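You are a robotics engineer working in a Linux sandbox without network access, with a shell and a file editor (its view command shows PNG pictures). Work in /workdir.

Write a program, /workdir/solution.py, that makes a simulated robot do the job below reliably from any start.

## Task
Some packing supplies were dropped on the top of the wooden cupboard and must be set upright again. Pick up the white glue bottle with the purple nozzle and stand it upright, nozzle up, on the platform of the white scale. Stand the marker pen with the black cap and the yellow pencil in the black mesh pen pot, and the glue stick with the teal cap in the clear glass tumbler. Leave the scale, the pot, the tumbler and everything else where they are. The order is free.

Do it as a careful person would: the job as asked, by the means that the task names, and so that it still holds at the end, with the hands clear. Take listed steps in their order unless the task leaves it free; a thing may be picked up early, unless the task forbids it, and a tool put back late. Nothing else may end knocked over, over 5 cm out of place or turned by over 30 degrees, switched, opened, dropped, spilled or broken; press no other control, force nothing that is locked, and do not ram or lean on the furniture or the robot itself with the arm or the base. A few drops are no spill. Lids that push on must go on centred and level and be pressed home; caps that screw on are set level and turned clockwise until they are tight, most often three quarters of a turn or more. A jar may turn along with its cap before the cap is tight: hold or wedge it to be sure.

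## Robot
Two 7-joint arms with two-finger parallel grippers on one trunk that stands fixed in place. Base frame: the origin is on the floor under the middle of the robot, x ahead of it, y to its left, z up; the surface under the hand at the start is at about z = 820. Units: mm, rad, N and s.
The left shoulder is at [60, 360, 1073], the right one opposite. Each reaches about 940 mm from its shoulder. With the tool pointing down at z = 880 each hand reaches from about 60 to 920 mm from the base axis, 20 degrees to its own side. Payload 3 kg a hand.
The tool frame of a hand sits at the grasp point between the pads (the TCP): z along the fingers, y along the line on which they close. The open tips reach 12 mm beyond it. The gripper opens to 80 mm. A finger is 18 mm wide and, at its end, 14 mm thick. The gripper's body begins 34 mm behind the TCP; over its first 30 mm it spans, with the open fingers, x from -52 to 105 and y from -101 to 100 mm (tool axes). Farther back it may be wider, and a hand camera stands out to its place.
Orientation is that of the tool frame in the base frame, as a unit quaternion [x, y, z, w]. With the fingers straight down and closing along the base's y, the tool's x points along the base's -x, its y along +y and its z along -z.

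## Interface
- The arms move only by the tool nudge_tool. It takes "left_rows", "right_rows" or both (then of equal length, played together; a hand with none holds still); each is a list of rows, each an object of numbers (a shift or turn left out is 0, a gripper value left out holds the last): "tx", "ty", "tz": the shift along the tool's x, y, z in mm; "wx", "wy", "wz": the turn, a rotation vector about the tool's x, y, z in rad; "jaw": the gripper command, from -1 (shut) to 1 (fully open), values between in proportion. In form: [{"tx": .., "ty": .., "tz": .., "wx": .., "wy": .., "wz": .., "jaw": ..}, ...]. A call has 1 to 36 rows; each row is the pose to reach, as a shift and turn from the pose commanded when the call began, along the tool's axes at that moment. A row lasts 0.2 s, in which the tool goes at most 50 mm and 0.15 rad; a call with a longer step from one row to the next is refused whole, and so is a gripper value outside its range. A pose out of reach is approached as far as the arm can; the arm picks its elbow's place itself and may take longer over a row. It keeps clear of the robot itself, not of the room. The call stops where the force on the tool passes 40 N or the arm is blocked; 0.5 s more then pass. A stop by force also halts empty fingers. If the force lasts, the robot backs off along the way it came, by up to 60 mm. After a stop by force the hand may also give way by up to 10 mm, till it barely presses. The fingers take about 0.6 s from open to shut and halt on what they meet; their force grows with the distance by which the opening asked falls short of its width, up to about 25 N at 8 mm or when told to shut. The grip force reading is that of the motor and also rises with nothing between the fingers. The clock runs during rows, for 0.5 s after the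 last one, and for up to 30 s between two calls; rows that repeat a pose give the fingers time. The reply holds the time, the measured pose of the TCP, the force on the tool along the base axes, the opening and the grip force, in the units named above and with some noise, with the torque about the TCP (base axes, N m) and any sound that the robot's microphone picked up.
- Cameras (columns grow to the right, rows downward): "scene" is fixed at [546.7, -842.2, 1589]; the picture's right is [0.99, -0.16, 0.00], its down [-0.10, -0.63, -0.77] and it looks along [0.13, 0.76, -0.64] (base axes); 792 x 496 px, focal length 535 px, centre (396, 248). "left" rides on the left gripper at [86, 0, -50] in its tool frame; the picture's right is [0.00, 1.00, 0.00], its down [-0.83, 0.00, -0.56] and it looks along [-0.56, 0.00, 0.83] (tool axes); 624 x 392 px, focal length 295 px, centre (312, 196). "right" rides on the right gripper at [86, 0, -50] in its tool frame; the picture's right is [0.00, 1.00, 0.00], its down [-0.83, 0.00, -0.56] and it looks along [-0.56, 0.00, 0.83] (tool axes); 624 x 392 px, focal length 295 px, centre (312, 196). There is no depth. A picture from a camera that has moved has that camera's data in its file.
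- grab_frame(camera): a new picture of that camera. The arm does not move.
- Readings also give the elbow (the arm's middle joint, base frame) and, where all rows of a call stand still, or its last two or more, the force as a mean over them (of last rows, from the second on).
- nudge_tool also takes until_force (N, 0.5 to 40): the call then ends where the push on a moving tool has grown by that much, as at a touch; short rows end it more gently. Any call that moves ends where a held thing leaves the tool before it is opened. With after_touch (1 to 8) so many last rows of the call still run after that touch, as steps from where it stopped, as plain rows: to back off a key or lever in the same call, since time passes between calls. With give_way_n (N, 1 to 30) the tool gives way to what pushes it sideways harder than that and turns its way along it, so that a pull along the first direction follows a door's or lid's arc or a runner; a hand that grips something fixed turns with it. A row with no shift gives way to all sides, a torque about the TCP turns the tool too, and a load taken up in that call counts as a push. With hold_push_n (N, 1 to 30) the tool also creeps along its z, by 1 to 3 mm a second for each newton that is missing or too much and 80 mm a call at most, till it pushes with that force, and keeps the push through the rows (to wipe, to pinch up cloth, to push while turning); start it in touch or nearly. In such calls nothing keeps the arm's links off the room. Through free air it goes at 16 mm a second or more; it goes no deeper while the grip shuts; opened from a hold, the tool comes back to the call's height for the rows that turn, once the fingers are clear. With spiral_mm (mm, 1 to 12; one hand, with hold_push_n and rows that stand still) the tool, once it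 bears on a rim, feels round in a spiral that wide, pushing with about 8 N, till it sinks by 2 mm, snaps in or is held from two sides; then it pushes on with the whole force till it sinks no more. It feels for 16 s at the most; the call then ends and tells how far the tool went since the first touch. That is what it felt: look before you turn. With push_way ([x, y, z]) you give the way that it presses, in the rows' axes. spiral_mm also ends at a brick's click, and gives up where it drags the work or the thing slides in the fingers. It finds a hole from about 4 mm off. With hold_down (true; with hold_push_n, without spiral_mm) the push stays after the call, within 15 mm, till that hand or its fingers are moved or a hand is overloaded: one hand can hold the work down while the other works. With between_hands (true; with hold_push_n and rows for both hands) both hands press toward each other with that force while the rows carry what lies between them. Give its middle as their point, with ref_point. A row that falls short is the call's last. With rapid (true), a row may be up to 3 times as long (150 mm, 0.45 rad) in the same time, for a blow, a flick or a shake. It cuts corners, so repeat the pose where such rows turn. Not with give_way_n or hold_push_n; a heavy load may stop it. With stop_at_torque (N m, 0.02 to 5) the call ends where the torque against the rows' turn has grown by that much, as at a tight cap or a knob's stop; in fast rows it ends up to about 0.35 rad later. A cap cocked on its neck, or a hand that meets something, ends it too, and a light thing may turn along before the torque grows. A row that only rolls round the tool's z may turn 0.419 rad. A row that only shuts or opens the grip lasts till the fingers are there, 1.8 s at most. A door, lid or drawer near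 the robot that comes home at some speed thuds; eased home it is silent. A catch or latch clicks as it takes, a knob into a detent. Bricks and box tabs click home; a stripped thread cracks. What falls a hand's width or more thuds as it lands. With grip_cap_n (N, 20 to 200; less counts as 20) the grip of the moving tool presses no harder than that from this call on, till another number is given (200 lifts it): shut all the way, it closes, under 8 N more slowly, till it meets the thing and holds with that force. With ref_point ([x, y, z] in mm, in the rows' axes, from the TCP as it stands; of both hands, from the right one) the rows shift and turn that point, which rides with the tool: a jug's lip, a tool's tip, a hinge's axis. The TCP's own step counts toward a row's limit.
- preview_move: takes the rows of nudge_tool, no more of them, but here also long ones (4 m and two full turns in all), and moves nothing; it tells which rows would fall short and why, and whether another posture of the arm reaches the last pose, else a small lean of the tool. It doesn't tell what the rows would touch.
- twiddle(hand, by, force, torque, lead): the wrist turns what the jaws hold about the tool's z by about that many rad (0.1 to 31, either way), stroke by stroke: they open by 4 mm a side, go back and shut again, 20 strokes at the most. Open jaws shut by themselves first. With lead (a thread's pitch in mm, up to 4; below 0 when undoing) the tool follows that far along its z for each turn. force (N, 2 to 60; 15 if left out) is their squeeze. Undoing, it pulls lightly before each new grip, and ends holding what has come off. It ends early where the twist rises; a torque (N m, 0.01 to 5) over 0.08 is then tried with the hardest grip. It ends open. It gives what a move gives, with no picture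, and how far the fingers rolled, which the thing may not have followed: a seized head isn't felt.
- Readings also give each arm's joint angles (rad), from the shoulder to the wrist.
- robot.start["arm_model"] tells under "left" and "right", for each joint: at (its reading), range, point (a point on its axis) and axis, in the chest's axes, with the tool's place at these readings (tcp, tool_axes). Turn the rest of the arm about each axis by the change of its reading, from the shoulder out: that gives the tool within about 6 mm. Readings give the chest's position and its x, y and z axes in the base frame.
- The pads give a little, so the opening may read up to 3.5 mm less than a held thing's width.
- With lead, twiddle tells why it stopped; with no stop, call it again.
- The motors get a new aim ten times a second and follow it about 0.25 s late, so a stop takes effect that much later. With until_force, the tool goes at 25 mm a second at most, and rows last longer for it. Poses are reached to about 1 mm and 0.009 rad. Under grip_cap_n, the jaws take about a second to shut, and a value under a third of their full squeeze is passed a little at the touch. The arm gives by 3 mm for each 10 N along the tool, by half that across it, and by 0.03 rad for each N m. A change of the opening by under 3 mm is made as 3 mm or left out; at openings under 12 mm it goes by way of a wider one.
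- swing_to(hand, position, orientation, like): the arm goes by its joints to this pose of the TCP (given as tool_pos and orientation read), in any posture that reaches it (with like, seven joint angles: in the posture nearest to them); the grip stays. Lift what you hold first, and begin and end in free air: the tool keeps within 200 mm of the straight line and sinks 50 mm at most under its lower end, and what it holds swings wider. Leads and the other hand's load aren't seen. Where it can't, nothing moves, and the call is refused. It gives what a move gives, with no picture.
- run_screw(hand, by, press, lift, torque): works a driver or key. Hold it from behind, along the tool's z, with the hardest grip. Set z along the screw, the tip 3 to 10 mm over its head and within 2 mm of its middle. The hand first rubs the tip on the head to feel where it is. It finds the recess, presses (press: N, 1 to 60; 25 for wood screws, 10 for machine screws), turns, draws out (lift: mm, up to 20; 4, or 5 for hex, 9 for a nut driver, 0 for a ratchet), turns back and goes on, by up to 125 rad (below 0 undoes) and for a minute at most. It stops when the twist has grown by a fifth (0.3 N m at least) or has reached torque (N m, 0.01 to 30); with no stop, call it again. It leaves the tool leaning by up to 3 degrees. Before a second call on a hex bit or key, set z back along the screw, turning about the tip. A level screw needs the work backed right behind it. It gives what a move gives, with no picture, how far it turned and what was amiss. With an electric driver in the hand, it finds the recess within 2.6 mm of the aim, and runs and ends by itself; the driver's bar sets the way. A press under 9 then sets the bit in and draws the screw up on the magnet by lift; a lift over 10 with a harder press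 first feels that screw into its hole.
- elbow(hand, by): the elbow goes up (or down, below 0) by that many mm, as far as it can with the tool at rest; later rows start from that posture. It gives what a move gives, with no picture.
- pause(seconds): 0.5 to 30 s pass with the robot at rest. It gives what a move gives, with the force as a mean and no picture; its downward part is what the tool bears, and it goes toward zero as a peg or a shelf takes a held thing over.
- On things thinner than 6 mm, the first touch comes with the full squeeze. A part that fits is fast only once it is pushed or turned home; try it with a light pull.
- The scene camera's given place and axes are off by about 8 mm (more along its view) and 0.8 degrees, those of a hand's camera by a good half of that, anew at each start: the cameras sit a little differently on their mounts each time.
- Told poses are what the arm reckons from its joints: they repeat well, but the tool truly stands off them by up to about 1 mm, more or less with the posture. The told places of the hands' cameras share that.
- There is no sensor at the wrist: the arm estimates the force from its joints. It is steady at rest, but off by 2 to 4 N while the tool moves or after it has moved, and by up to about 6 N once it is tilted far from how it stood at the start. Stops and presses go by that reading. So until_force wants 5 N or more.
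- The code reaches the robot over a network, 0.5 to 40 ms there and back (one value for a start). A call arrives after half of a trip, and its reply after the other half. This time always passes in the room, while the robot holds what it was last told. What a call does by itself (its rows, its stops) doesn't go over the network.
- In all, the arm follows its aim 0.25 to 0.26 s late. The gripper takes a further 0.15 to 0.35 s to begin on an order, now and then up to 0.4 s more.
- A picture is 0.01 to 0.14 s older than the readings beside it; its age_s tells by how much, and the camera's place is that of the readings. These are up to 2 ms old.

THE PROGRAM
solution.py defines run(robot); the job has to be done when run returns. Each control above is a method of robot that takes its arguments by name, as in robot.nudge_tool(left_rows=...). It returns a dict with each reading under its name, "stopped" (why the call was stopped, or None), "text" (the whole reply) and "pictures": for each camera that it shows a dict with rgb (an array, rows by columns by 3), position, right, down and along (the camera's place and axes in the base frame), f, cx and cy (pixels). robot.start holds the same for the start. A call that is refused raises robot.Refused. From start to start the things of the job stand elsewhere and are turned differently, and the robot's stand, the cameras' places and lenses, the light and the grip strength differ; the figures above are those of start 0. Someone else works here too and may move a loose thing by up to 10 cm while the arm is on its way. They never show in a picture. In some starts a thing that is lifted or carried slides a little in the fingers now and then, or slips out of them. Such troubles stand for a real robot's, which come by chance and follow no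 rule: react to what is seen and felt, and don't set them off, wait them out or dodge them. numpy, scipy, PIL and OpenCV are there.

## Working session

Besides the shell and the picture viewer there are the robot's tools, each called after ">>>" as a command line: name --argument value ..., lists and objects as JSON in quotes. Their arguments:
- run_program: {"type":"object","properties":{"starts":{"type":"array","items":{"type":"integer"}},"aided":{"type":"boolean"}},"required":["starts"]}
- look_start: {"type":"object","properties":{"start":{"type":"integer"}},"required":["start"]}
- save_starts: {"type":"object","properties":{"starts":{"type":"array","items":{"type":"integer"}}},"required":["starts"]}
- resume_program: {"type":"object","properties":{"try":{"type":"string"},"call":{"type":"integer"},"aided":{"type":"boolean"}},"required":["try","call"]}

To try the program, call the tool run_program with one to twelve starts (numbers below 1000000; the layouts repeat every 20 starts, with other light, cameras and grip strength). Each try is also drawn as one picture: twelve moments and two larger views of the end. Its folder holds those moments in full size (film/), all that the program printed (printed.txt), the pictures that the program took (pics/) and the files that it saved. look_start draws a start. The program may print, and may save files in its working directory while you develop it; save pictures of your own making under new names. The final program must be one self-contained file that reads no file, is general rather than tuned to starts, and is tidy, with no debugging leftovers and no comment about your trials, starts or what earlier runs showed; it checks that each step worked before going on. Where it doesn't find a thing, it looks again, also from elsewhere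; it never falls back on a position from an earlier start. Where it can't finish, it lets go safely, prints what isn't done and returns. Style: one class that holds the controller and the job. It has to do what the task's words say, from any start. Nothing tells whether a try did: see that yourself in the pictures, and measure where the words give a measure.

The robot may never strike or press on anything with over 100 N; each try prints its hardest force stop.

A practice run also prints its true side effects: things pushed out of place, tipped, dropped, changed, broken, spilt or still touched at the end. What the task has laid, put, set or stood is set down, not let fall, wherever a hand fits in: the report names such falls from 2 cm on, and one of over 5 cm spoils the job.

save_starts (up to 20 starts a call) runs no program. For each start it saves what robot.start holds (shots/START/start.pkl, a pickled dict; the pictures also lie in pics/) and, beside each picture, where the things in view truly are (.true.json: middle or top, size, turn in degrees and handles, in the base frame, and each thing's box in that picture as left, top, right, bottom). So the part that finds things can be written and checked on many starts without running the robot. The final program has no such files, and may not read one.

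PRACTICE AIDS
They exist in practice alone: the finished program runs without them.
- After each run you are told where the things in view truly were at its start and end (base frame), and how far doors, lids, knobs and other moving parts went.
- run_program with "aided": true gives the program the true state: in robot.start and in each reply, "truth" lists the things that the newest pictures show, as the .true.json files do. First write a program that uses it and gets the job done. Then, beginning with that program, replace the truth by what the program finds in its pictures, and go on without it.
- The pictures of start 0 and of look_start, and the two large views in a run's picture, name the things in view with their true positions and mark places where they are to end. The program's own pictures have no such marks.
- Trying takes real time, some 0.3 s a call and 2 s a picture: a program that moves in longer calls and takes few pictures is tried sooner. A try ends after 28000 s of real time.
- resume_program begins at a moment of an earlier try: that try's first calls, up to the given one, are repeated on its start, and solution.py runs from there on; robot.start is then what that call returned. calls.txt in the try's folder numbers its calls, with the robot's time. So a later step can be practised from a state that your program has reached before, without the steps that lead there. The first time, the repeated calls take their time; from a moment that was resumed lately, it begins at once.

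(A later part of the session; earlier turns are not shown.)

>>> run_program --starts '[1,16]' --aided true

```text
start 1: the program ran to its end; ended at 2 s after 1 calls; force stops 0; side effects: none; picture: runs/008_start1/film.png
truly, at the start (base frame, mm): craft glue bottle middle [744.0, -362.0, 841.0], turned -19.0 degrees; kitchen scale pan top [714.0, 250.0, 838.0], turned -90.0 degrees; glue stick middle [670.0, 480.0, 868.0], turned 87.0 degrees; tumbler middle [855.0, -294.0, 866.0], turned 74.0 degrees; pencil middle [717.0, -10.0, 824.0], turned 0.0 degrees; pen pot middle [693.0, -265.0, 869.0], turned -51.0 degrees; marker pen middle [573.0, 416.0, 829.0], turned 51.0 degrees; dispatch card middle [626.0, -140.0, 821.0], turned -85.0 degrees; kitchen scale tare button middle [610.0, 195.0, 839.0], slid to -0.0 (shut 0.0, open 2.0); kitchen scale middle [696.0, 250.0, 829.0], turned -90.0 degrees; dispatch card middle [616.0, 20.0, 821.0], turned -90.0 degrees
truly, at the end (base frame, mm): craft glue bottle middle [744.0, -362.0, 841.0], turned -19.0 degrees; kitchen scale pan top [714.0, 250.0, 838.0], turned -90.0 degrees; glue stick middle [670.0, 480.0, 868.0], turned 87.0 degrees; tumbler middle [855.0, -294.0, 866.0], turned 74.0 degrees; pencil middle [717.0, -10.0, 824.0], turned 0.0 degrees; pen pot middle [693.0, -265.0, 869.0], turned -51.0 degrees; marker pen middle [573.0, 416.0, 829.0], turned 51.0 degrees; kitchen scale tare button middle [610.0, 195.0, 839.0], slid to -0.0 (shut 0.0, open 2.0); dispatch card middle [626.0, -140.0, 821.0], turned -85.0 degrees; kitchen scale middle [696.0, 250.0, 829.0], turned -90.0 degrees; dispatch card middle [616.0, 20.0, 821.0], turned -90.0 degrees; rubber stamp middle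 [776.0, 50.0, 859.0], turned -90.0 degrees; ink pad middle [826.0, -70.0, 828.0], turned -90.0 degrees
truly, parts that move: kitchen scale tare button slides from 0 (shut) to 2 (open) mm: -0 at the start, -0 to -0 on the way, -0 at the end
CRASH                       ~~~~~~^^^
  File "/workdir/dev/debug.py", line 18, in note
    if not h and (np.abs(dd).max()>1.5 or abs(t['tilt']-o['tilt'])>2): s.log(f"   TRUE {t['name']} moved {dd} to {t['centre']} tilt {t['tilt']}")
                                              ~^^^^^^^^
KeyError: 'tilt'

start 16: the program ran to its end; ended at 2 s after 1 calls; force stops 0; side effects: none; picture: runs/008_start16/film.png
truly, at the start (base frame, mm): craft glue bottle middle [718.0, -559.0, 841.0], turned 2.0 degrees; kitchen scale pan top [714.0, 50.0, 838.0], turned -90.0 degrees; glue stick middle [965.0, 288.0, 868.0], turned -107.0 degrees; tumbler middle [627.0, -542.0, 866.0], turned 91.0 degrees; pencil middle [717.0, -210.0, 824.0], turned 0.0 degrees; pen pot middle [780.0, -475.0, 869.0], turned 73.0 degrees; marker pen middle [642.0, 348.0, 829.0], turned 65.0 degrees; dispatch card middle [626.0, -340.0, 821.0], turned -85.0 degrees; dispatch card middle [616.0, -180.0, 821.0], turned -90.0 degrees; kitchen scale tare button middle [610.0, -5.0, 839.0], slid to -0.0 (shut 0.0, open 2.0); ink pad middle [826.0, -270.0, 828.0], turned -90.0 degrees
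truly, at the end (base frame, mm): craft glue bottle middle [718.0, -559.0, 841.0], turned 2.0 degrees; kitchen scale pan top [714.0, 50.0, 838.0], turned -90.0 degrees; glue stick middle [965.0, 288.0, 868.0], turned -107.0 degrees; tumbler middle [627.0, -542.0, 866.0], turned 91.0 degrees; pencil middle [717.0, -210.0, 824.0], turned 0.0 degrees; pen pot middle [780.0, -475.0, 869.0], turned 73.0 degrees; marker pen middle [642.0, 348.0, 829.0], turned 65.0 degrees; dispatch card middle [616.0, -180.0, 821.0], turned -90.0 degrees; kitchen scale tare button middle [610.0, -5.0, 839.0], slid to -0.0 (shut 0.0, open 2.0); kitchen scale middle [696.0, 50.0, 829.0], turned -90.0 degrees; rubber stamp middle [776.0, -150.0, 859.0], turned -90.0 degrees; dispatch card middle [626.0, -340.0, 821.0], turned -85.0 degrees; ink pad middle [826.0, -270.0, 828.0], turned -90.0 degrees; desk fan vanes middle [801.0, 520.0, 1085.0], turned to 0.0 degrees (shut 0.0, open 180.0); tape dispenser middle [906.0, 230.0, 856.0], turned -90.0 degrees
truly, parts that move: kitchen scale tare button slides from 0 (shut) to 2 (open) mm: -0 at the start, -0 to -0 on the way, -0 at the end; desk fan vanes turns from 0 (shut) to 180 (open) degrees: 0 at the start, 0 to 0 on the way, 0 at the end
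CRASH                       ~~~~~~^^^
  File "/workdir/dev/debug.py", line 18, in note
    if not h and (np.abs(dd).max()>1.5 or abs(t['tilt']-o['tilt'])>2): s.log(f"   TRUE {t['name']} moved {dd} to {t['centre']} tilt {t['tilt']}")
                                              ~^^^^^^^^
KeyError: 'tilt'
```

```bash
cd /workdir/dev; sed -i "s/abs(t\['tilt'\]-o\['tilt'\])>2): s.log(f\"   TRUE {t\['name'\]} moved {dd} to {t\['centre'\]} tilt {t\['tilt'\]}\")/abs(t.get('tilt',0)-o.get('tilt',0))>2) and 'card' not in t['name']: s.log(f\"   TRUE {t['name']} moved {dd} to {t['centre']} tilt {t.get('tilt')}\")/" debug.py; grep -n "TRUE" debug.py; python -m pyflakes sol.py 2>&1 | head
```

```text
18:                if not h and (np.abs(dd).max()>1.5 or abs(t.get('tilt',0)-o.get('tilt',0))>2) and 'card' not in t['name']: s.log(f"   TRUE {t['name']} moved {dd} to {t['centre']} tilt {t.get('tilt')}")
python3.13: No module named pyflakes
```

>>> run_program --starts '[1,16]' --aided true

```text
start 1: the program ran to its end; ended at 825 s after 499 calls; force stops 0; side effects: none; picture: runs/009_start1/film.png
truly, at the start (base frame, mm): craft glue bottle middle [744.0, -362.0, 841.0], turned -19.0 degrees; kitchen scale pan top [714.0, 250.0, 838.0], turned -90.0 degrees; glue stick middle [670.0, 480.0, 868.0], turned 87.0 degrees; tumbler middle [855.0, -294.0, 866.0], turned 74.0 degrees; pencil middle [717.0, -10.0, 824.0], turned 0.0 degrees; pen pot middle [693.0, -265.0, 869.0], turned -51.0 degrees; marker pen middle [573.0, 416.0, 829.0], turned 51.0 degrees; dispatch card middle [626.0, -140.0, 821.0], turned -85.0 degrees; kitchen scale tare button middle [610.0, 195.0, 839.0], slid to -0.0 (shut 0.0, open 2.0); kitchen scale middle [696.0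, 250.0, 829.0], turned -90.0 degrees; dispatch card middle [616.0, 20.0, 821.0], turned -90.0 degrees
truly, at the end (base frame, mm): craft glue bottle middle [711.0, 255.0, 925.0], turned -23.0 degrees; kitchen scale pan top [714.0, 250.0, 838.0], turned -90.0 degrees; glue stick middle [854.0, -296.0, 880.0], turned -45.0 degrees; tumbler middle [855.0, -294.0, 866.0], turned 74.0 degrees; pencil middle [763.0, -195.0, 824.0], turned -35.0 degrees; pen pot middle [693.0, -264.0, 869.0], turned -51.0 degrees; marker pen middle [701.0, -249.0, 890.0], turned 74.0 degrees; ball of twine middle [719.0, -524.0, 855.0], turned 0.0 degrees; desk fan vanes middle [801.0, 720.0, 1085.0], turned to 0.0 degrees (shut 0.0, open 180.0); lid middle [876.0, -510.0, 1030.0], turned 0.0 degrees; kitchen scale tare button middle [610.0, 195.0, 839.0], slid to -0.0 (shut 0.0, open 2.0)
truly, parts that move: kitchen scale tare button slides from 0 (shut) to 2 (open) mm: -0 at the start, -0 to -0 on the way, -0 at the end; desk fan vanes turns from 0 (shut) to 180 (open) degrees: 0 at the start, 0 to 0 on the way, 0 at the end; desk fan speed dial turns from 0 (shut) to 120 (open) degrees: 0 at the start, 0 to 0 on the way, 0 at the end; top packing cupboard drawer slides from 0 (shut) to 348 (open) mm: 0 at the start, 0 to 0 on the way, 0 at the end
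Trouble with the marker: the marker slipped out of the fingers.
Trouble with the marker: the marker slipped out of the fingers.
Trouble with the pencil: the pencil slipped out of the fingers.
Not done: the pencil is not in its place at the pen pot.

start 16: the program ran to its end; ended at 832 s after 482 calls; force stops 0; side effects: none; picture: runs/009_start16/film.png
truly, at the start (base frame, mm): craft glue bottle middle [718.0, -559.0, 841.0], turned 2.0 degrees; kitchen scale pan top [714.0, 50.0, 838.0], turned -90.0 degrees; glue stick middle [965.0, 288.0, 868.0], turned -107.0 degrees; tumbler middle [627.0, -542.0, 866.0], turned 91.0 degrees; pencil middle [717.0, -210.0, 824.0], turned 0.0 degrees; pen pot middle [780.0, -475.0, 869.0], turned 73.0 degrees; marker pen middle [642.0, 348.0, 829.0], turned 65.0 degrees; dispatch card middle [626.0, -340.0, 821.0], turned -85.0 degrees; dispatch card middle [616.0, -180.0, 821.0], turned -90.0 degrees; kitchen scale tare button middle [610.0, -5.0, 839.0], slid to -0.0 (shut 0.0, open 2.0); ink pad middle [826.0, -270.0, 828.0], turned -90.0 degrees
truly, at the end (base frame, mm): craft glue bottle middle [718.0, -559.0, 841.0], turned 2.0 degrees; kitchen scale pan top [714.0, 50.0, 838.0], turned -90.0 degrees; glue stick middle [965.0, 288.0, 868.0], turned -107.0 degrees; tumbler middle [627.0, -542.0, 866.0], turned 91.0 degrees; pencil middle [794.0, -465.0, 895.0], turned -125.0 degrees; pen pot middle [780.0, -475.0, 869.0], turned 73.0 degrees; marker pen middle [785.0, -458.0, 890.0], turned 65.0 degrees; dispatch card middle [626.0, -340.0, 821.0], turned -85.0 degrees; desk fan speed dial middle [773.0, 513.0, 867.0], turned to 0.0 degrees (shut 0.0, open 120.0); desk fan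 middle [841.0, 531.0, 1019.0], turned -75.0 degrees
truly, parts that move: kitchen scale tare button slides from 0 (shut) to 2 (open) mm: -0 at the start, -0 to -0 on the way, -0 at the end; desk fan vanes turns from 0 (shut) to 180 (open) degrees: 0 at the start, 0 to 0 on the way, 0 at the end; desk fan speed dial turns from 0 (shut) to 120 (open) degrees: 0 at the start, 0 to 0 on the way, 0 at the end; top packing cupboard drawer slides from 0 (shut) to 348 (open) mm: 0 at the start, 0 to 0 on the way, 0 at the end
Trouble with the marker: there is no way to set the marker down.
Trouble with the marker: the marker slipped out of the fingers.
Trouble with the marker: there is no way to set the marker down.
Trouble with the marker: there is no way to set the marker down.
Trouble with the marker: there is no way to set the marker down.
Trouble with the marker: there is no way to set the marker down.
Trouble with the marker: there is no way to set the marker down.
Trouble with the marker: there is no way to set the marker down.
Not done: the glue stick is not in its place at the tumbler.
Not done: the glue bottle is not in its place at the scale.
```

```bash
cd /workdir/runs; cut -c1-210 009_start1/log.txt | tail -n +10
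```

```text
 41   56s PLAN glue stick: l s22 phi30 w24/50 g0.0 [t30 cam^ c1.9] @[668.2 478.6 869.2] -> stage l s22 phi30 w24/50 g0.0 [t30 cam^ c17.8] @[666.   80.  869.2] (3.4s)
 46   93s  find glue stick v[17] q0.62 [668.9 478.5 869.2] t0 err[-1.1 -1.5  1.2] tt0 (0.7s)
 50   98s  find glue stick v[17, 18] q0.95 [668.8 478.6 869.2] t0 err[-1.2 -1.4  1.2] tt0 (0.8s)
 53  101s    TRUE glue stick moved [-2.  0.  1.] to [668.0, 480.0, 869.0] tilt 1
 54  102s    INHAND [-7.2  0.6 22. ] w23.8 g30.5 z1004.0
 56  107s  grip v[19] ok=True q0.59 moved[-1.5  1.3  0.9] 0.5deg tilt0 err[-0.8  0.4  2.2] tt1 w23.8 (0.2s)
 56  107s  take -> True w23.8 F[-1.6, -0.3, -1.2]
 56  107s  put stage l s21 phi29 w24/50 g0.0 [t29 cam^ c1.9] @[666.   80.  869.2] (0.1s)
 61  113s  grip v[20, 21] ok=False q0.45 moved[0. 0. 0.] 0.0deg tilt0 err[0.4 0.9 2.1] tt1 w23.8 (0.1s)
 61  113s  put stage l s21 phi29 w24/50 g0.0 [t29 cam^ c1.6] @[666.   80.  869.2] (0.1s)
 64  120s    stop[nudge_tool] hand): the force on the tool changed by as much as was asked; the commanded pose now lies on the row's line, as far along as the tool got F[-3.8, -0.4, -1.7] z892.7
 67  121s  grip v[22, 23] ok=True q0.54 moved[-1.2 -1.4 -0.5] 1.2deg tilt1 err[-0.6 -0.   2.1] tt1 w23.8 (0.3s)
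 67  121s  lower -> True dz2.3
 68  121s    TRUE glue stick moved [2. 0. 0.] to [668.0, 79.0, 869.0] tilt 2
 72  127s  find glue stick v[24, 25] q0.82 [667.7  78.3 869.2] t0 err[-0.3 -0.7  0.2] tt2 (0.7s)
 72  127s PLAN glue stick: r s40 phi30 w24/50 g3.0 [t30 camv c3.5] @[667.7  78.3 869.2] -> HOME r s40 phi30 w24/33 g3.0 [t30 camv c14.8] @[ 854.8 -295.   880.7] (2.7s)
 77  137s  find glue stick v[26] q0.80 [667.1  76.8 869.2] t0 err[-0.9 -2.2  0.2] tt2 (0.7s)
 81  142s  find glue stick v[26, 27] q0.81 [667.   76.7 869.2] t0 err[-1.  -2.3  0.2] tt2 (0.8s)
 85  146s    INHAND [13.8  0.8 38.2] w24.0 g30.7 z1004.0
 87  151s  grip v[28] ok=True q0.67 moved[-0.2  0.3 -2.2] 2.8deg tilt3 err[-1.  -3.6 -2.3] tt2 w24.0 (0.2s)
 87  151s  take -> True w24.0 F[0.6, -0.5, -0.2]
 87  151s  put HOME r s42 phi33 w24/33 g0.0 [t33 camv c10.0] @[ 854.8 -295.   880.7] (0.1s)
 92  156s  grip v[29, 30] ok=True q0.63 moved[0.9 1.4 0.8] 4.0deg tilt4 err[-0.9 -1.8 -0.9] tt2 w24.0 (0.3s)
 92  156s  find tumbler v[29, 30] q0.42 [ 854.8 -296.2  820.7] t0 err[-0.2 -2.2] tt0 (0.1s)
 92  156s  put HOME r s42 phi29 w24/33 g0.0 [t29 camv c9.7] @[ 854.8 -296.2  880.7] (0.1s)
 95  167s    stop[nudge_tool]  hand): the force on the tool changed by as much as was asked; the commanded pose now lies on the row's line, as far along as the tool got F[0.3, -0.4, 2.0] z921.1
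 98  168s  grip v[31, 32] ok=True q0.61 moved[ 0.  -0.3 -0.3] 2.5deg tilt3 err[-0.5 -2.  -1.8] tt2 w24.0 (0.3s)
 98  168s  find tumbler v[31, 32] q0.18 [ 853.5 -295.   820.7] t0 err[-1.5 -1. ] tt0 (0.1s)
 98  168s  lower -> True dz-1.2
103  174s  find glue stick v[33, 34] q0.90 [ 852.2 -299.   880.7] t0 err[-1.8 -3.   0.7] tt0 (0.7s)
103  174s PLAN glue bottle: r s-10 phi90 w66/80 g0.8 [t0 cam^ c6.9] @[ 743.4 -363.1  841.7] -> HOME r s-10 phi90 w66/80 g0.8 [t90 cam^ c15.9] @[711.5 250.  926.2] (2.5s)
108  187s  find glue bottle v[35] q0.98 [ 743.6 -363.9  841.7] t90 err[-0.4 -1.9  0.7] tt90 (1.1s)
112  192s  find glue bottle v[35, 36] q0.96 [ 743.5 -364.1  841.7] t90 err[-0.5 -2.1  0.7] tt90 (0.7s)
116  197s    INHAND [12.4  0.4  0.2] w62.7 g30.8 z977.0
118  201s  grip v[37] ok=True q0.76 moved[-0.1 -0.8  3. ] 1.9deg tilt92 err[-0.2 -2.9  2.9] tt90 w62.7 (0.0s)
118  201s  take -> True w62.7 F[-1.2, -2.1, -3.8]
118  201s  put HOME r s-9 phi92 w66/80 g0.0 [t92 cam^ c11.4] @[711.5 250.  926.2] (0.0s)
124  208s  grip v[38, 39] ok=True q0.73 moved[0.5 0.7 1. ] 1.7deg tilt2 err[ 0.8 -2.1 -1.8] tt2 w62.7 (0.2s)
124  208s  find scale v[38, 39] q0.72 [693.5 252.5 820.7] t0 err[-2.5  2.5] tt0 (0.2s)
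124  208s  put HOME r s-10 phi90 w66/80 g0.0 [t90 cam^ c8.5] @[711.5 252.5 926.2] (0.0s)
127  217s    stop[nudge_tool]  hand): the force on the tool changed by as much as was asked; the commanded pose now lies on the row's line, as far along as the tool got F[3.3, -3.7, 2.9] z913.5
130  218s  grip v[40, 41] ok=True q0.72 moved[-0.3  0.1 -0.2] 0.2deg tilt0 err[ 0.2 -2.4 -2.4] tt0 w62.7 (0.2s)
130  218s  find scale v[40, 41] q0.53 [694.  252.5 820.7] t0 err[-2.   2.5] tt0 (0.2s)
130  218s  lower -> True dz-2.4
135  223s  find glue bottle v[42, 43] q0.71 [710.4 251.4 926.2] t0 err[-0.6 -3.6  1.2] tt0 (1.1s)
135  223s PLAN marker: l s56 phi90 w18/44 g0.6 [t0 cam^ c2.8] @[570.9 415.6 829.7] -> HOME l s56 phi90 w18/44 g0.6 [t82 camv c16.5] @[ 688.7 -261.3  891.7] (4.2s)
141  240s  find marker v[44] q0.80 [570.1 415.  829.7] t90 err[-2.9 -1.   0.7] tt0 (0.9s)
143  242s    TRUE marker pen moved [54. 31.  0.] to [627.0, 447.0, 829.0] tilt 0
144  243s    TRUE marker pen moved [12.  7.  0.] to [639.0, 454.0, 829.0] tilt 0
145  244s  find marker v[44, 45] q0.45 [570.1 415.  829.7] t90 err[-68.9 -39.    0.7] tt0 (0.6s)
148  247s  find marker v[46] q0.79 [636.7 453.8 829.7] t90 err[-2.3 -0.2  0.7] tt0 (0.9s)
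148  247s  take -> False w43.8 F[-0.1, -1.5, -0.7]
148  247s PLAN marker: l s10 phi90 w18/44 g0.0 [t0 cam^ c2.9] @[636.7 453.8 829.7] -> stage l s10 phi90 w18/44 g0.0 [t0 cam^ c15.2] @[666.   80.  829.7] (5.2s)
152  261s  find marker v[47] q0.79 [636.7 454.5 829.7] t90 err[-2.3  0.5  0.7] tt0 (0.9s)
156  266s  find marker v[47, 48] q0.79 [636.8 454.4 829.7] t90 err[-2.2  0.4  0.7] tt0 (0.7s)
160  270s    INHAND [-9.9  0.7  5.6] w15.8 g31.3 z964.0
162  275s  grip v[49] ok=False q0.40 moved[0. 0. 0.] 0.0deg tilt90 err[-0.7  0.4  1.3] tt0 w15.8 (0.2s)
162  275s  take -> True w15.8 F[-1.8, 0.5, -2.3]
162  275s  put stage l s10 phi90 w18/44 g0.0 [t0 cam^ c3.0] @[666.   80.  829.7] (0.0s)
162  275s   route left 3 (1.4s)
164  279s    INHAND [-9.2  1.4  8.9] w15.7 g31.2 z1060.0
169  286s  grip v[50, 51] ok=True q0.63 moved[ 1.  -0.2 -5.1] 0.5deg tilt90 err[ 1.3 -1.5 -0.2] tt2 w15.7 (0.3s)
169  286s  put stage l s11 phi90 w18/44 g0.0 [t2 cam^ c1.9] @[666.   80.  829.7] (0.0s)
175  295s  grip v[52, 53] ok=True q0.71 moved[ 1.8 -0.2 -0.2] 2.9deg tilt94 err[ 4.  -2.  -1.1] tt2 w15.7 (0.3s)
175  295s  lower -> True dz0.3
180  300s  find marker v[54, 55] q0.82 [664.3  79.4 829.7] t90 err[-0.7 -2.6 -0.3] tt1 (0.7s)
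180  300s PLAN marker: r s56 phi65 w18/44 g0.6 [t25 cam^ c3.5] @[664.3  79.4 829.7] -> HOME r s56 phi65 w18/44 g0.6 [t57 camv c9.5] @[ 693.  -264.7  891.7] (3.7s)
185  312s  find marker v[56] q0.90 [665.7  80.  829.7] t90 err[ 0.7 -2.  -0.3] tt1 (0.7s)
189  317s  find marker v[56, 57] q0.89 [665.7  79.8 829.7] t90 err[ 0.7 -2.2 -0.3] tt1 (1.0s)
193  322s    INHAND [24.3 -1.4 68.1] w0.0 g21.3 z830.0
193  323s    stop[nudge_tool] hand): the held thing left the tool; the commanded pose is now the measured one F[1.0, 1.0, 0.0] z881.4
193  323s BACK OFF RuntimeError: the marker slipped out of the fingers
199  332s  find marker v[58] q0.84 [660.2  79.  829.7] t90 err[-0.8 -2.  -0.3] tt1 (0.9s)
199  332s PLAN marker: r s56 phi65 w18/44 g0.6 [t25 cam^ c3.3] @[660.2  79.  829.7] -> HOME r s56 phi65 w18/44 g0.6 [t57 camv c9.3] @[ 693.  -264.7  891.7] (5.1s)
204  345s  find marker v[59] q0.89 [661.7  78.5 829.7] t90 err[ 0.7 -2.5 -0.3] tt1 (0.6s)
208  349s  find marker v[59, 60] q0.89 [661.8  78.5 829.7] t90 err[ 0.8 -2.5 -0.3] tt1 (1.0s)
212  354s    INHAND [48.3 -1.3 29.2] w19.5 g30.8 z967.0
214  359s  grip v[61] ok=True q0.64 moved[ 0.  -0.8  0.6] 1.9deg tilt92 err[-0.2 -2.8 -0.4] tt1 w19.5 (0.2s)
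214  359s  take -> True w19.5 F[-0.9, 0.1, -1.9]
214  359s  put HOME r s56 phi67 w18/44 g0.0 [t59 camv c6.0] @[ 693.  -264.7  891.7] (0.3s)
220  368s  grip v[62, 63] ok=True q0.65 moved[ 0.4  0.2 -0.6] 1.0deg tilt7 err[-0.3 -0.5 -0.8] tt85 w19.4 (0.3s)
220  368s  find pen pot v[62, 63] q0.39 [ 692.2 -266.2  820.7] t0 err[-0.8 -1.2] tt0 (0.1s)
220  368s  put HOME r s56 phi66 w18/44 g0.0 [t58 camv c5.4] @[ 693.  -263.5  891.7] (0.2s)
222  369s    INHAND [47.4 -2.6 48.2] w0.0 g24.2 z890.0
222  374s    stop[nudge_tool]  hand): the held thing left the tool; the commanded pose is now the measured one F[1.9, -3.3, 0.9] z955.7
222  374s BACK OFF RuntimeError: the marker slipped out of the fingers
228  384s  find marker v[64] q0.64 [ 702.2 -252.6  859.8] t52 err[  1.2  -3.6 -30.2] tt70 (0.7s)
228  384s PLAN marker: r s56 phi45 w18/44 g0.6 [t7 cam^ c5.9] @[ 702.2 -252.6  859.8] -> HOME r s56 phi45 w18/44 g0.6 [t37 camv c11.3] @[ 691.5 -263.5  891.7] (2.3s)
232  392s  find marker v[65] q0.55 [ 699.6 -252.5  868.5] t37 err[ -1.4  -3.5 -21.5] tt70 (0.5s)
235  394s  find marker v[66] q0.57 [ 690.8 -266.5  902.7] t5 err[-10.2 -17.5  12.7] tt70 (0.7s)
238  398s  find marker v[66, 67] q0.65 [ 699.5 -251.3  888.6] t20 err[-1.5 -2.3 -1.4] tt70 (1.0s)
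238  398s  take -> False w80.0 F[-1.6, -1.3, -0.2]
238  398s PLAN pencil: r s38 phi57 w8/34 g0.0 [t33 cam^ c3.6] @[718.4 -11.1 824.5] -> HOME r s38 phi57 w8/34 g0.0 [t49 camv c12.7] @[ 672.7 -261.   909. ] (2.5s)
242  406s  find pencil v[68] q0.98 [740.8 -11.1 824.5] t90 err[23.8 -1.1  0.5] tt1 (0.4s)
245  408s  find pencil v[69] q1.01 [740.8 -11.2 824.5] t90 err[23.8 -1.2  0.5] tt1 (0.6s)
245  408s  take -> False w80.0 F[-0.4, 1.1, 1.1]
245  408s PLAN pencil: l s-40 phi120 w8/34 g0.5 [t30 cam^ c5.5] @[740.8 -11.2 824.5] -> stage l s-40 phi120 w8/34 g0.5 [t30 cam^ c32.2] @[646.    0.  824.5] (2.6s)
250  419s  find pencil v[70] q0.94 [677.6 -11.1 848.6] t156 err[-39.4  -1.1  24.6] tt1 (0.7s)
253  422s  find pencil v[71] q1.00 [682.5 -10.5 820.4] t142 err[-34.5  -0.5  -3.6] tt1 (0.7s)
253  422s  take -> False w79.5 F[-2.9, 0.6, -3.5]
253  422s PLAN pencil: r s-40 phi77 w8/34 g0.5 [t65 cam^ c10.2] @[682.5 -10.5 820.4] -> stage r s-40 phi77 w8/34 g0.5 [t13 cam^ c27.4] @[646.    0.  824.5] (3.2s)
270  444s PLAN pencil: r s-40 phi90 w8/34 g0.5 [t54 cam^ c4.6] @[682.5 -10.5 820.4] -> stage r s-40 phi90 w8/34 g0.5 [t0 cam^ c26.1] @[646.    0.  824.5] (3.8s)
275  462s  find pencil v[77] q0.97 [725.3  -3.9 858.6] t159 err[ 8.3  6.1 34.6] tt1 (0.8s)
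278  464s  find pencil v[78] q0.99 [718.3  -8.5 836.8] t168 err[ 1.3  1.5 12.8] tt1 (0.9s)
278  464s  take -> False w80.0 F[-2.6, 2.0, 0.5]
278  464s PLAN pencil: l s-40 phi105 w8/22 g0.5 [t75 cam^ c8.5] @[718.3  -8.5 836.8] -> stage l s-40 phi105 w8/34 g0.5 [t15 camv c31.9] @[646.    0.  824.5] (3.6s)
284  478s  find pencil v[79] q0.97 [691.8 -10.8 854.9] t122 err[-25.2  -0.8  30.9] tt1 (0.5s)
287  480s  find pencil v[80] q0.97 [689.1 -10.8 855.4] t123 err[-27.9  -0.8  31.4] tt1 (0.5s)
287  480s  take -> False w79.5 F[-5.2, 2.0, -1.7]
287  480s PLAN pencil: r s-40 phi120 w8/34 g0.5 [t3 camv c2.4] @[689.1 -10.8 855.4] -> stage r s-40 phi120 w8/34 g0.5 [t30 cam^ c25.3] @[646.    0.  824.5] (2.6s)
293  494s  find pencil v[81] q0.98 [703.8 -11.7 864.9] t155 err[-13.2  -1.7  40.9] tt1 (0.8s)
296  497s  find pencil v[82] q1.00 [692.8 -11.8 855.3] t142 err[-24.2  -1.8  31.3] tt1 (0.7s)
296  497s  take -> False w80.0 F[-0.9, 0.5, -0.6]
296  497s PLAN pencil: r s0 phi105 w8/34 g0.0 [t39 cam^ c2.5] @[692.8 -11.8 855.3] -> stage r s0 phi105 w8/34 g0.0 [t15 camv c18.7] @[646.    0.  824.5] (5.0s)
300  507s  find pencil v[83] q1.00 [693.8 -10.1 831. ] t142 err[-23.2  -0.1   7. ] tt1 (0.8s)
303  510s  find pencil v[84] q1.00 [696.5 -11.2 824. ] t139 err[-20.5  -1.2   0. ] tt1 (0.6s)
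303  510s  take -> False w80.0 F[-2.1, 0.6, 1.5]
303  510s PLAN pencil: r s-40 phi77 w8/34 g0.5 [t67 cam^ c10.0] @[696.5 -11.2 824. ] -> stage r s-40 phi77 w8/34 g0.5 [t13 cam^ c26.4] @[646.    0.  824.5] (2.8s)
307  517s  find pencil v[85] q0.97 [699.4  -8.5 830.8] t142 err[-17.6   1.5   6.8] tt1 (0.5s)
310  519s  find pencil v[86] q0.96 [697.5  -7.7 833. ] t143 err[-19.5   2.3   9. ] tt1 (0.8s)
310  519s  take -> False w80.0 F[-1.9, 1.9, 0.0]
310  519s PLAN pencil: r s0 phi105 w8/34 g0.0 [t40 cam^ c6.2] @[697.5  -7.7 833. ] -> stage r s0 phi105 w8/34 g0.0 [t15 camv c22.9] @[646.    0.  824.5] (2.8s)
314  527s  find pencil v[87] q0.95 [718.  -11.1 824.5] t90 err[ 1.  -1.1  0.5] tt1 (0.7s)
317  530s  find pencil v[88] q0.98 [718.  -11.1 824.5] t90 err[ 1.  -1.1  0.5] tt1 (0.7s)
317  530s  take -> False w80.0 F[0.2, 0.9, -0.5]
317  530s PLAN pencil: r s38 phi65 w8/34 g0.0 [t25 cam^ c2.8] @[718.  -11.1 824.5] -> HOME r s38 phi65 w8/34 g0.0 [t57 camv c12.3] @[ 672.7 -261.   909. ] (2.7s)
321  537s  find pencil v[89] q1.00 [718.1 -11.2 824.5] t90 err[ 1.1 -1.2  0.5] tt1 (0.6s)
325  542s  find pencil v[89, 90] q0.99 [718.  -11.2 824.5] t90 err[ 1.  -1.2  0.5] tt1 (0.5s)
328  548s    stop[nudge_tool]  hand): the force on the tool changed by as much as was asked; the commanded pose now lies on the row's line, as far along as the tool got F[0.3, -0.5, -0.7] z835.2
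331  550s    INHAND [28.9 -0.1 26.1] w6.1 g31.0 z959.0
333  554s  grip v[91] ok=True q0.90 moved[-0.1 -0.6 -1. ] 0.4deg tilt90 err[ 0.7 -0.8  0.1] tt1 w6.1 (0.0s)
333  554s  take -> True w6.1 F[-0.7, 1.1, -0.7]
333  554s  put HOME r s38 phi65 w8/34 g0.0 [t57 camv c9.3] @[ 672.7 -261.   909. ] (0.2s)
334  554s    INHAND [ 10.1  70.  246.9] w0.0 g21.3 z824.0
334  557s    stop[swing_to] e held thing left the tool; the commanded pose is now the measured one F[-0.1, -1.1, 1.8] z1076.1
334  557s BACK OFF RuntimeError: the pencil slipped out of the fingers
334  557s REVIEW
335  557s    TRUE pencil moved [0. 0. 0.] to [763.0, -195.0, 824.0] tilt 108
337  560s  find tumbler v[92] q0.77 [ 853.5 -296.2  820.7] t0 err[-1.5 -2.2] tt0 (0.1s)
337  560s  find glue stick v[92] q0.81 [ 852.8 -297.8  880.7] t0 err[-1.2 -1.8  0.7] tt0 (0.7s)
340  564s  find scale v[93] q0.86 [694.  247.5 820.7] t0 err[-2.  -2.5] tt0 (0.2s)
340  564s  find glue bottle v[93] q0.56 [710.4 253.5 926.2] t0 err[-0.6 -1.5  1.2] tt0 (0.8s)
343  567s  find glue bottle v[93, 94] q0.56 [710.2 253.6 926.2] t0 err[-0.8 -1.4  1.2] tt0 (0.7s)
346  570s  find glue bottle v[94, 95] q0.53 [710.1 253.7 926.2] t0 err[-0.9 -1.3  1.2] tt0 (1.5s)
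350  578s  find glue bottle v[95, 96] q0.55 [710.1 253.7 926.2] t0 err[-0.9 -1.3  1.2] tt0 (1.2s)
366  601s  find glue bottle v5 q0.29 [709.7 254.4 926.2] t0 err[-1.3 -0.6  1.2] tt0 (4.0s)
369  608s  find glue bottle v[102] q0.45 [736.2 273.3 928.6] t35 err[25.2 18.3  3.6] tt0 (1.1s)
372  613s  find glue bottle v[102, 103] q0.34 [709.5 253.5 926.2] t0 err[-1.5 -1.5  1.2] tt0 (1.2s)
375  618s  find glue bottle v[103, 104] q0.52 [709.4 253.5 926.2] t0 err[-1.6 -1.5  1.2] tt0 (1.0s)
379  626s  find pen pot v[105] q0.48 [ 692.2 -265.   820.7] t0 err[-0.8 -1. ] tt0 (0.1s)
379  626s  find marker v[105] q0.80 [ 706.5 -249.6  874.8] t22 err[  5.5  -0.6 -15.2] tt70 (0.8s)
379  626s  find pencil v[105] q0.95 [ 719.2 -199.5  876.1] t138 err[-43.8  -4.5  52.1] tt108 (0.7s)
383  633s  find glue bottle v[106] q0.48 [672.1 289.  851.4] t74 err[-38.9  34.  -73.6] tt0 (0.9s)
386  637s  find glue bottle v[106, 107] q0.34 [709.5 253.4 926.2] t0 err[-1.5 -1.6  1.2] tt0 (1.2s)
389  642s  find glue bottle v[107, 108] q0.45 [709.4 253.7 926.2] t0 err[-1.6 -1.3  1.2] tt0 (1.9s)
405  663s  find glue bottle v5 q0.34 [643.6 289.1 892.1] t31 err[-67.4  34.1 -32.9] tt0 (4.9s)
408  671s  find glue bottle v[114] q0.30 [745.  296.4 887.7] t45 err[ 34.   41.4 -37.3] tt0 (0.7s)
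411  675s  find glue bottle v[114, 115] q0.36 [741.8 231.2 921.9] t34 err[ 30.8 -23.8  -3.1] tt0 (0.7s)
414  679s  find glue bottle v[115, 116] q0.64 [709.  253.9 926.2] t0 err[-2.  -1.1  1.2] tt0 (0.8s)
414  679s PLAN pencil: r s-40 phi120 w8/22 g0.5 [t39 camv c7.0] @[ 719.2 -199.5  876.1] -> stage r s-40 phi120 w8/34 g0.5 [t30 cam^ c28.1] @[646.    0.  824.5] (2.8s)
419  691s  find pencil v[117] q0.94 [ 756.4 -147.7  877. ] t40 err[-6.6 47.3 53. ] tt108 (0.6s)
422  694s  find pencil v[118] q0.98 [ 759.4 -150.1  876.4] t42 err[-3.6 44.9 52.4] tt108 (0.5s)
422  694s  take -> False w79.8 F[-2.7, -2.1, 1.4]
422  694s PLAN pencil: r s38 phi45 w8/34 g0.0 [t3 camv c2.7] @[ 759.4 -150.1  876.4] -> HOME r s38 phi45 w8/34 g0.0 [t28 camv c10.7] @[ 693.  -263.7  906.1] (3.9s)
426  705s  find pencil v[119] q0.96 [ 759.1 -196.7  849.9] t81 err[-3.9 -1.7 25.9] tt108 (0.7s)
429  708s  find pencil v[120] q0.99 [ 756.3 -196.   861.7] t76 err[-6.7 -1.  37.7] tt108 (0.4s)
429  708s  take -> False w79.8 F[0.1, -0.1, 0.8]
429  708s PLAN pencil: r s55 phi15 w8/34 g1.0 [t62 cam^ c4.5] @[ 756.3 -196.   861.7] -> HOME r s55 phi15 w8/34 g1.0 [t2 cam^ c11.8] @[ 690.4 -256.9  906.1] (2.1s)
433  715s  find pencil v[121] q0.95 [ 762.4 -196.8  824.5] t90 err[-0.6 -1.8  0.5] tt108 (0.7s)
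436  718s  find pencil v[122] q0.98 [ 762.5 -196.8  824.5] t90 err[-0.5 -1.8  0.5] tt108 (0.7s)
436  718s  take -> False w79.8 F[-0.5, 1.3, 0.8]
436  718s PLAN pencil: NONE (3.5s)
452  742s PLAN pencil: NONE (3.6s)
452  742s REVIEW
456  761s  find tumbler v[128] q0.65 [ 853.5 -296.2  820.7] t0 err[-1.5 -2.2] tt0 (0.1s)
456  761s  find glue stick v[128] q0.80 [ 852.2 -297.8  880.7] t0 err[-1.8 -1.8  0.7] tt0 (0.6s)
459  765s  find scale v[129] q0.87 [694.  247.5 820.7] t0 err[-2.  -2.5] tt0 (0.2s)
459  765s  find glue bottle v[129] q0.51 [709.8 253.9 926.2] t0 err[-1.2 -1.1  1.2] tt0 (0.9s)
462  768s  find glue bottle v[129, 130] q0.45 [709.7 253.7 926.2] t0 err[-1.3 -1.3  1.2] tt0 (0.8s)
465  772s  find glue bottle v[130, 131] q0.42 [709.9 253.2 926.2] t0 err[-1.1 -1.8  1.2] tt0 (0.8s)
469  779s  find glue bottle v[131, 132] q0.51 [709.3 253.4 926.2] t0 err[-1.7 -1.6  1.2] tt0 (0.7s)
485  800s  find glue bottle v5 q0.33 [643.8 289.1 891.6] t31 err[-67.2  34.1 -33.4] tt0 (2.9s)
488  806s  find glue bottle v[138] q0.31 [743.2 278.3 898.8] t35 err[ 32.2  23.3 -26.2] tt0 (0.6s)
491  810s  find glue bottle v[138, 139] q0.36 [741.2 231.4 921.3] t33 err[ 30.2 -23.6  -3.7] tt0 (0.6s)
494  814s  find glue bottle v[139, 140] q0.65 [709.2 253.8 926.2] t0 err[-1.8 -1.2  1.2] tt0 (0.7s)
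498  821s  find pen pot v[141] q0.48 [ 693.5 -265.   820.7] t0 err[ 0.5 -1. ] tt0 (0.1s)
498  821s  find marker v[141] q0.80 [ 708.1 -249.2  872.1] t23 err[  7.1  -0.2 -17.9] tt70 (0.9s)
498  821s  find pencil v[141] q0.95 [ 769.8 -238.2  880.9] t137 err[  6.8 -43.2  56.9] tt108 (0.8s)
499  825s end real 1805s
```

```bash
cd /workdir/runs; grep -v "stop\[" 009_start16/log.txt | cut -c1-170 | head -120; grep -c . 009_start16/log.txt
```

```text
 24   19s room z820.3 [536. 990.] [-796.  696.] (6s)
 42   53s room z820.8 [536. 992.] [-798.  694.] (8s)
 42   53s  find pen pot v17 q0.52 [ 779.8 -475.5  820.8] t0 err[-0.2 -0.5] tt0 (3.0s)
 42   53s  find tumbler v17 q0.66 [ 627.2 -543.   820.8] t0 err[ 0.2 -1. ] tt0 (3.5s)
 42   53s  find scale v17 q0.90 [693.5  49.5 820.8] t0 err[-2.5 -0.5] tt0 (1.2s)
 42   53s  find glue stick v17 q0.73 [963.2 286.4 869.3] t0 err[-1.8 -1.6  1.3] tt0 (7.8s)
 42   53s  find glue bottle v17 q0.85 [ 717.8 -559.1  841.8] t90 err[-0.2 -0.1  0.8] tt90 (9.5s)
 42   53s  find marker v17 q0.85 [640.7 347.2 829.8] t90 err[-1.3 -0.8  0.8] tt0 (8.7s)
 42   53s  find pencil v17 q0.81 [ 718.4 -210.4  824.6] t90 err[ 1.4 -0.4  0.6] tt1 (8.0s)
 42   53s PLAN glue stick: NONE (1.9s)
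 54   95s   aim left failed [ 903.2  546.4 1089.3]
 54   95s PLAN glue stick: NONE (1.9s)
 54   95s PLAN glue bottle: NONE (2.5s)
 69  122s PLAN glue bottle: NONE (2.0s)
 69  122s PLAN marker: l s-30 phi90 w18/44 g0.5 [t0 cam^ c2.7] @[640.7 347.2 829.8] -> stage l s-30 phi90 w18/44 g0.5 [t0 cam^ c16.5] @[ 646.  -120.   829.8] (2.4s)
 75  144s  find marker v[26] q0.81 [640.3 346.7 829.8] t90 err[-1.7 -1.3  0.8] tt0 (0.9s)
 79  149s  find marker v[26, 27] q0.80 [640.3 346.5 829.8] t90 err[-1.7 -1.5  0.8] tt0 (0.7s)
 83  154s    INHAND [-31.9  -0.8   5.4] w15.9 g23.3 z964.0
 85  158s  grip v[28] ok=True q0.59 moved[-1.  -2.1  7.4] 5.1deg tilt85 err[-2.7 -3.6  7.9] tt0 w15.9 (0.2s)
 85  158s  take -> True w15.9 F[-1.3, -1.3, -1.6]
 85  158s BACK OFF RuntimeError: there is no way to set the marker down
 92  178s  find marker v[29] q0.86 [641.1 346.6 829.8] t90 err[-0.9 -1.4  0.8] tt0 (0.9s)
 92  178s PLAN marker: l s-30 phi90 w18/44 g0.5 [t0 cam^ c2.7] @[641.1 346.6 829.8] -> stage l s-30 phi90 w18/44 g0.5 [t0 cam^ c16.4] @[ 646.  -120.   829.8] (3.7s)
 96  188s  find marker v[30] q0.80 [640.2 346.3 829.8] t90 err[-1.8 -1.7  0.8] tt0 (0.9s)
100  193s  find marker v[30, 31] q0.80 [640.3 346.1 829.8] t90 err[-1.7 -1.9  0.8] tt0 (0.7s)
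104  198s    INHAND [-31.3  -1.1  46.9] w0.0 g18.4 z829.0
104  199s BACK OFF RuntimeError: the marker slipped out of the fingers
109  207s  find marker v[32] q0.86 [640.9 345.8 829.8] t90 err[-1.1 -1.2  0.8] tt0 (0.5s)
109  207s PLAN marker: l s-30 phi90 w18/44 g0.5 [t0 cam^ c2.6] @[640.9 345.8 829.8] -> stage l s-30 phi90 w18/44 g0.5 [t0 cam^ c16.4] @[ 646.  -120.   829.8] (3.1s)
113  217s  find marker v[33] q0.80 [640.1 345.5 829.8] t90 err[-1.9 -1.5  0.8] tt0 (0.9s)
117  222s  find marker v[33, 34] q0.79 [640.2 345.2 829.8] t90 err[-1.8 -1.8  0.8] tt0 (0.9s)
121  227s    INHAND [-32.6  -0.8   6. ] w16.2 g23.3 z964.0
123  231s  grip v[35] ok=True q0.64 moved[-1.4 -3.1 15.4] 13.7deg tilt76 err[-3.3 -5.2 17. ] tt0 w16.2 (0.1s)
123  231s  take -> True w16.2 F[-1.8, -0.6, -0.6]
123  231s BACK OFF RuntimeError: there is no way to set the marker down
130  250s  find marker v[36] q0.85 [640.7 346.3 829.8] t90 err[-1.3 -0.7  0.8] tt0 (0.8s)
130  250s PLAN marker: l s-30 phi90 w18/44 g0.5 [t0 cam^ c2.7] @[640.7 346.3 829.8] -> stage l s-30 phi90 w18/44 g0.5 [t0 cam^ c16.4] @[ 646.  -120.   829.8] (4.1s)
134  262s  find marker v[37] q0.81 [640.  346.2 829.8] t90 err[-2.  -0.8  0.8] tt0 (0.5s)
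138  266s  find marker v[37, 38] q0.79 [640.2 345.8 829.8] t90 err[-1.8 -1.2  0.8] tt0 (0.7s)
142  270s    INHAND [-32.2  -1.    5.9] w15.9 g23.0 z964.0
144  275s  grip v[39] ok=True q0.63 moved[-1.1 -2.3 10.2] 8.5deg tilt81 err[-2.3 -3.3 11. ] tt1 w15.9 (0.2s)
144  275s  take -> True w15.9 F[-0.6, 0.2, -0.9]
144  275s BACK OFF RuntimeError: there is no way to set the marker down
151  294s  find marker v[40] q0.86 [640.9 345.4 829.8] t90 err[-1.1 -1.6  0.8] tt0 (0.9s)
151  294s PLAN marker: l s-30 phi90 w18/44 g0.5 [t0 cam^ c2.6] @[640.9 345.4 829.8] -> stage l s-30 phi90 w18/44 g0.5 [t0 cam^ c16.4] @[ 646.  -120.   829.8] (3.4s)
155  305s  find marker v[41] q0.80 [640.3 345.6 829.8] t90 err[-1.7 -1.4  0.8] tt0 (1.1s)
159  310s  find marker v[41, 42] q0.80 [640.3 345.3 829.8] t90 err[-1.7 -1.7  0.8] tt0 (0.8s)
163  315s    INHAND [-31.3  -1.3   6. ] w15.9 g23.6 z963.0
165  319s  grip v[43] ok=True q0.69 moved[-1.1 -2.5  9.9] 9.0deg tilt81 err[-2.9 -3.1 11. ] tt1 w15.9 (0.2s)
165  319s  take -> True w15.9 F[-1.4, 0.0, -0.8]
165  319s BACK OFF RuntimeError: there is no way to set the marker down
172  338s  find marker v[44] q0.85 [642.4 345.1 829.8] t90 err[-0.6 -0.9  0.8] tt0 (0.8s)
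172  338s PLAN marker: l s-30 phi90 w18/44 g0.5 [t0 cam^ c2.7] @[642.4 345.1 829.8] -> stage l s-30 phi90 w18/44 g0.5 [t0 cam^ c16.4] @[ 646.  -120.   829.8] (3.7s)
176  349s  find marker v[45] q0.80 [641.4 344.6 829.8] t90 err[-1.6 -1.4  0.8] tt0 (0.9s)
180  354s  find marker v[45, 46] q0.79 [641.6 344.4 829.8] t90 err[-1.4 -1.6  0.8] tt0 (0.7s)
184  358s    INHAND [-32.2  -0.9   6.1] w15.9 g22.9 z963.0
186  363s  grip v[47] ok=True q0.63 moved[-0.8 -1.8  9.9] 8.9deg tilt81 err[-2.8 -3.4 11.3] tt0 w15.9 (0.2s)
186  363s  take -> True w15.9 F[0.4, -1.0, 0.0]
186  363s BACK OFF RuntimeError: there is no way to set the marker down
188  365s    INHAND [-30.2  -1.4 207.2] w0.0 g18.3 z829.0
188  366s    TEXT heard: thud
191  370s  find marker v[48] q0.86 [640.6 342.5 829.8] t90 err[-1.4 -0.5  0.8] tt0 (0.6s)
191  370s PLAN marker: l s-30 phi90 w18/44 g0.5 [t0 cam^ c2.6] @[640.6 342.5 829.8] -> stage l s-30 phi90 w18/44 g0.5 [t0 cam^ c16.3] @[ 646.  -120.   829.8] (2.7s)
195  380s  find marker v[49] q0.80 [639.9 342.1 829.8] t90 err[-2.1 -0.9  0.8] tt0 (0.6s)
199  384s  find marker v[49, 50] q0.79 [639.9 342.  829.8] t90 err[-2.1 -1.   0.8] tt0 (0.6s)
203  389s    INHAND [-31.5  -1.    6.1] w15.9 g23.2 z963.0
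205  394s  grip v[51] ok=True q0.65 moved[-0.8 -1.8 10.5] 9.7deg tilt81 err[-2.6 -2.7 11. ] tt1 w15.9 (0.2s)
205  394s  take -> True w15.9 F[0.3, -0.8, -0.2]
205  394s BACK OFF RuntimeError: there is no way to set the marker down
206  394s    INHAND [-34.1  -1.3 175.3] w0.0 g17.7 z829.0
206  395s    TEXT heard: thud
209  399s  find marker v[52] q0.85 [640.9 343.8 829.8] t90 err[-1.1 -1.2  0.8] tt0 (0.8s)
209  399s PLAN marker: l s-30 phi90 w18/44 g0.5 [t0 cam^ c2.6] @[640.9 343.8 829.8] -> stage l s-30 phi90 w18/44 g0.5 [t0 cam^ c16.3] @[ 646.  -120.   829.8] (2.5s)
213  409s  find marker v[53] q0.80 [640.4 343.5 829.8] t90 err[-1.6 -1.5  0.8] tt0 (0.8s)
217  413s  find marker v[53, 54] q0.80 [640.4 343.4 829.8] t90 err[-1.6 -1.6  0.8] tt0 (0.9s)
221  418s    INHAND [-32.3  -0.9   5. ] w16.2 g22.6 z965.0
223  422s  grip v[55] ok=True q0.62 moved[-1.  -2.2  9.2] 7.8deg tilt82 err[-3.  -3.4 10. ] tt1 w16.2 (0.1s)
223  422s  take -> True w16.2 F[-0.4, 0.7, -0.3]
223  422s BACK OFF RuntimeError: there is no way to set the marker down
230  441s  find marker v[56] q0.85 [641.4 343.4 829.8] t90 err[-1.6 -0.6  0.8] tt0 (0.9s)
230  441s PLAN marker: l s-30 phi90 w18/44 g0.5 [t0 cam^ c2.6] @[641.4 343.4 829.8] -> stage l s-30 phi90 w18/44 g0.5 [t0 cam^ c16.3] @[ 646.  -120.   829.8] (3.9s)
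234  452s  find marker v[57] q0.80 [640.8 342.8 829.8] t90 err[-2.2 -1.2  0.8] tt0 (0.9s)
238  457s  find marker v[57, 58] q0.79 [640.8 342.7 829.8] t90 err[-2.2 -1.3  0.8] tt0 (0.8s)
242  462s    INHAND [-32.4  -1.2   5.8] w15.9 g23.1 z964.0
244  467s  grip v[59] ok=False q0.51 moved[0. 0. 0.] 0.0deg tilt90 err[-1.9 -1.6  0.6] tt0 w15.9 (0.2s)
244  467s  take -> True w15.9 F[-2.5, 1.1, 0.4]
244  467s  put stage l s-30 phi90 w18/44 g0.5 [t0 cam^ c3.2] @[ 646.  -120.   829.8] (0.1s)
249  474s  grip v[60, 61] ok=True q0.60 moved[ 0.3 -3.3 -1.1] 0.6deg tilt90 err[ 1.4 -1.4 -0.2] tt0 w15.9 (0.2s)
249  474s  put stage l s-33 phi90 w18/44 g0.0 [t1 cam^ c2.3] @[ 646.  -120.   829.8] (0.0s)
251  475s    INHAND [-31.6  -1.9   9.6] w15.9 g23.2 z835.0
252  478s    INHAND [-32.7  -1.8   6.5] w15.9 g23.3 z830.0
255  482s  grip v[62, 63] ok=True q0.68 moved[-1.5  1.4  0.4] 1.4deg tilt90 err[0.3 0.7 0.8] tt0 w15.9 (0.2s)
255  482s  lower -> True dz0.5
260  488s  find marker v[64, 65] q0.80 [ 644.8 -119.3  829.8] t90 err[ 0.8 -1.3 -0.2] tt1 (0.9s)
260  488s PLAN marker: r s56 phi57 w18/44 g0.6 [t33 cam^ c4.1] @[ 644.8 -119.3  829.8] -> HOME r s56 phi57 w18/44 g0.6 [t49 camv c10.1] @[ 781.2 -473.   891.8] (2.8s)
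265  500s  find marker v[66] q0.89 [ 645.1 -119.3  829.8] t90 err[ 1.1 -1.3 -0.2] tt1 (0.9s)
269  504s  find marker v[66, 67] q0.88 [ 645.1 -119.2  829.8] t90 err[ 1.1 -1.2 -0.2] tt1 (0.6s)
273  509s    INHAND [43.6 -1.2 38.1] w19.4 g23.2 z965.0
275  513s  grip v[68] ok=True q0.70 moved[ 0.4  0.5 -2.6] 1.0deg tilt89 err[ 1.6 -0.9 -2.6] tt1 w19.4 (0.2s)
275  513s  take -> True w19.4 F[-1.3, 1.3, -4.9]
275  513s  put HOME r s57 phi56 w18/44 g0.0 [t48 camv c5.9] @[ 781.2 -473.   891.8] (0.3s)
282  526s  grip v[69, 70] ok=True q0.64 moved[-0.7 -2.5 -0.9] 2.7deg tilt11 err[-0.1 -0.1  0.2] tt81 w19.4 (0.3s)
282  526s  find pen pot v[69, 70] q0.33 [ 778.5 -474.2  820.8] t0 err[-1.5  0.8] tt0 (0.1s)
282  526s  put HOME r s57 phi59 w18/44 g0.0 [t51 camv c5.2] @[ 779.9 -471.7  891.8] (0.2s)
288  536s  grip v[71, 72] ok=True q0.65 moved[-0.4 -0.3 -1.2] 1.1deg tilt9 err[-0.1 -0.5 -1.5] tt83 w19.4 (0.4s)
288  536s  find pen pot v[71, 72] q0.17 [ 773.7 -471.7  820.8] t0 err[-6.3  3.3] tt0 (0.1s)
288  536s  lower -> True dz-0.0
289  536s    TRUE marker pen moved [ 8. 12. -2.] to [787.0, -459.0, 890.0] tilt 71
293  541s  find marker v[73, 74] q0.75 [ 786.  -459.   890.8] t20 err[-1.  -0.   0.8] tt71 (0.9s)
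293  541s PLAN pencil: r s38 phi65 w8/34 g0.0 [t25 cam^ c3.2] @[ 718.4 -210.4  824.6] -> HOME r s38 phi65 w8/34 g0.0 [t57 camv c12.8] @[ 792.9 -488.6  909. ] (1.4s)
300  554s  find pencil v[75] q1.00 [ 717.1 -210.3  824.6] t90 err[ 0.1 -0.3  0.6] tt1 (0.4s)
304  559s  find pencil v[75, 76] q0.99 [ 717.  -210.2  824.6] t90 err[-0.  -0.2  0.6] tt1 (0.9s)
310  568s    INHAND [29.8  1.1 26.3] w6.1 g23.1 z959.0
312  572s  grip v[77] ok=True q0.93 moved[-0.6 -0.3 -3.8] 2.6deg tilt87 err[-0.6 -0.2 -3. ] tt1 w6.1 (0.0s)
312  572s  take -> True w6.1 F[-3.5, 1.0, -1.8]
312  572s  put HOME r s38 phi62 w8/34 g0.0 [t54 camv c9.6] @[ 792.9 -488.6  909. ] (0.1s)
318  581s  grip v[78, 79] ok=True q0.86 moved[-2.2 -3.9 -0.2] 1.7deg tilt10 err[-0.9 -0.7 -0.3] tt80 w6.1 (0.0s)
318  581s  find pen pot v[78, 79] q0.30 [ 778.5 -474.2  820.8] t0 err[-1.5  0.8] tt0 (0.1s)
318  581s  put HOME r s39 phi64 w8/34 g0.0 [t56 camv c9.4] @[ 792.9 -488.6  909. ] (0.2s)
324  591s  grip v[80, 81] ok=True q0.74 moved[-0.9 -0.5 -4.1] 0.6deg tilt9 err[-0.7 -1.8 -4.3] tt82 w6.1 (0.7s)
209
```

```bash
cd /workdir/dev; python rv.py 009_start1 17,19,21,49,63,64,68,70,93,94,105,106
```

```text
(no output)
```

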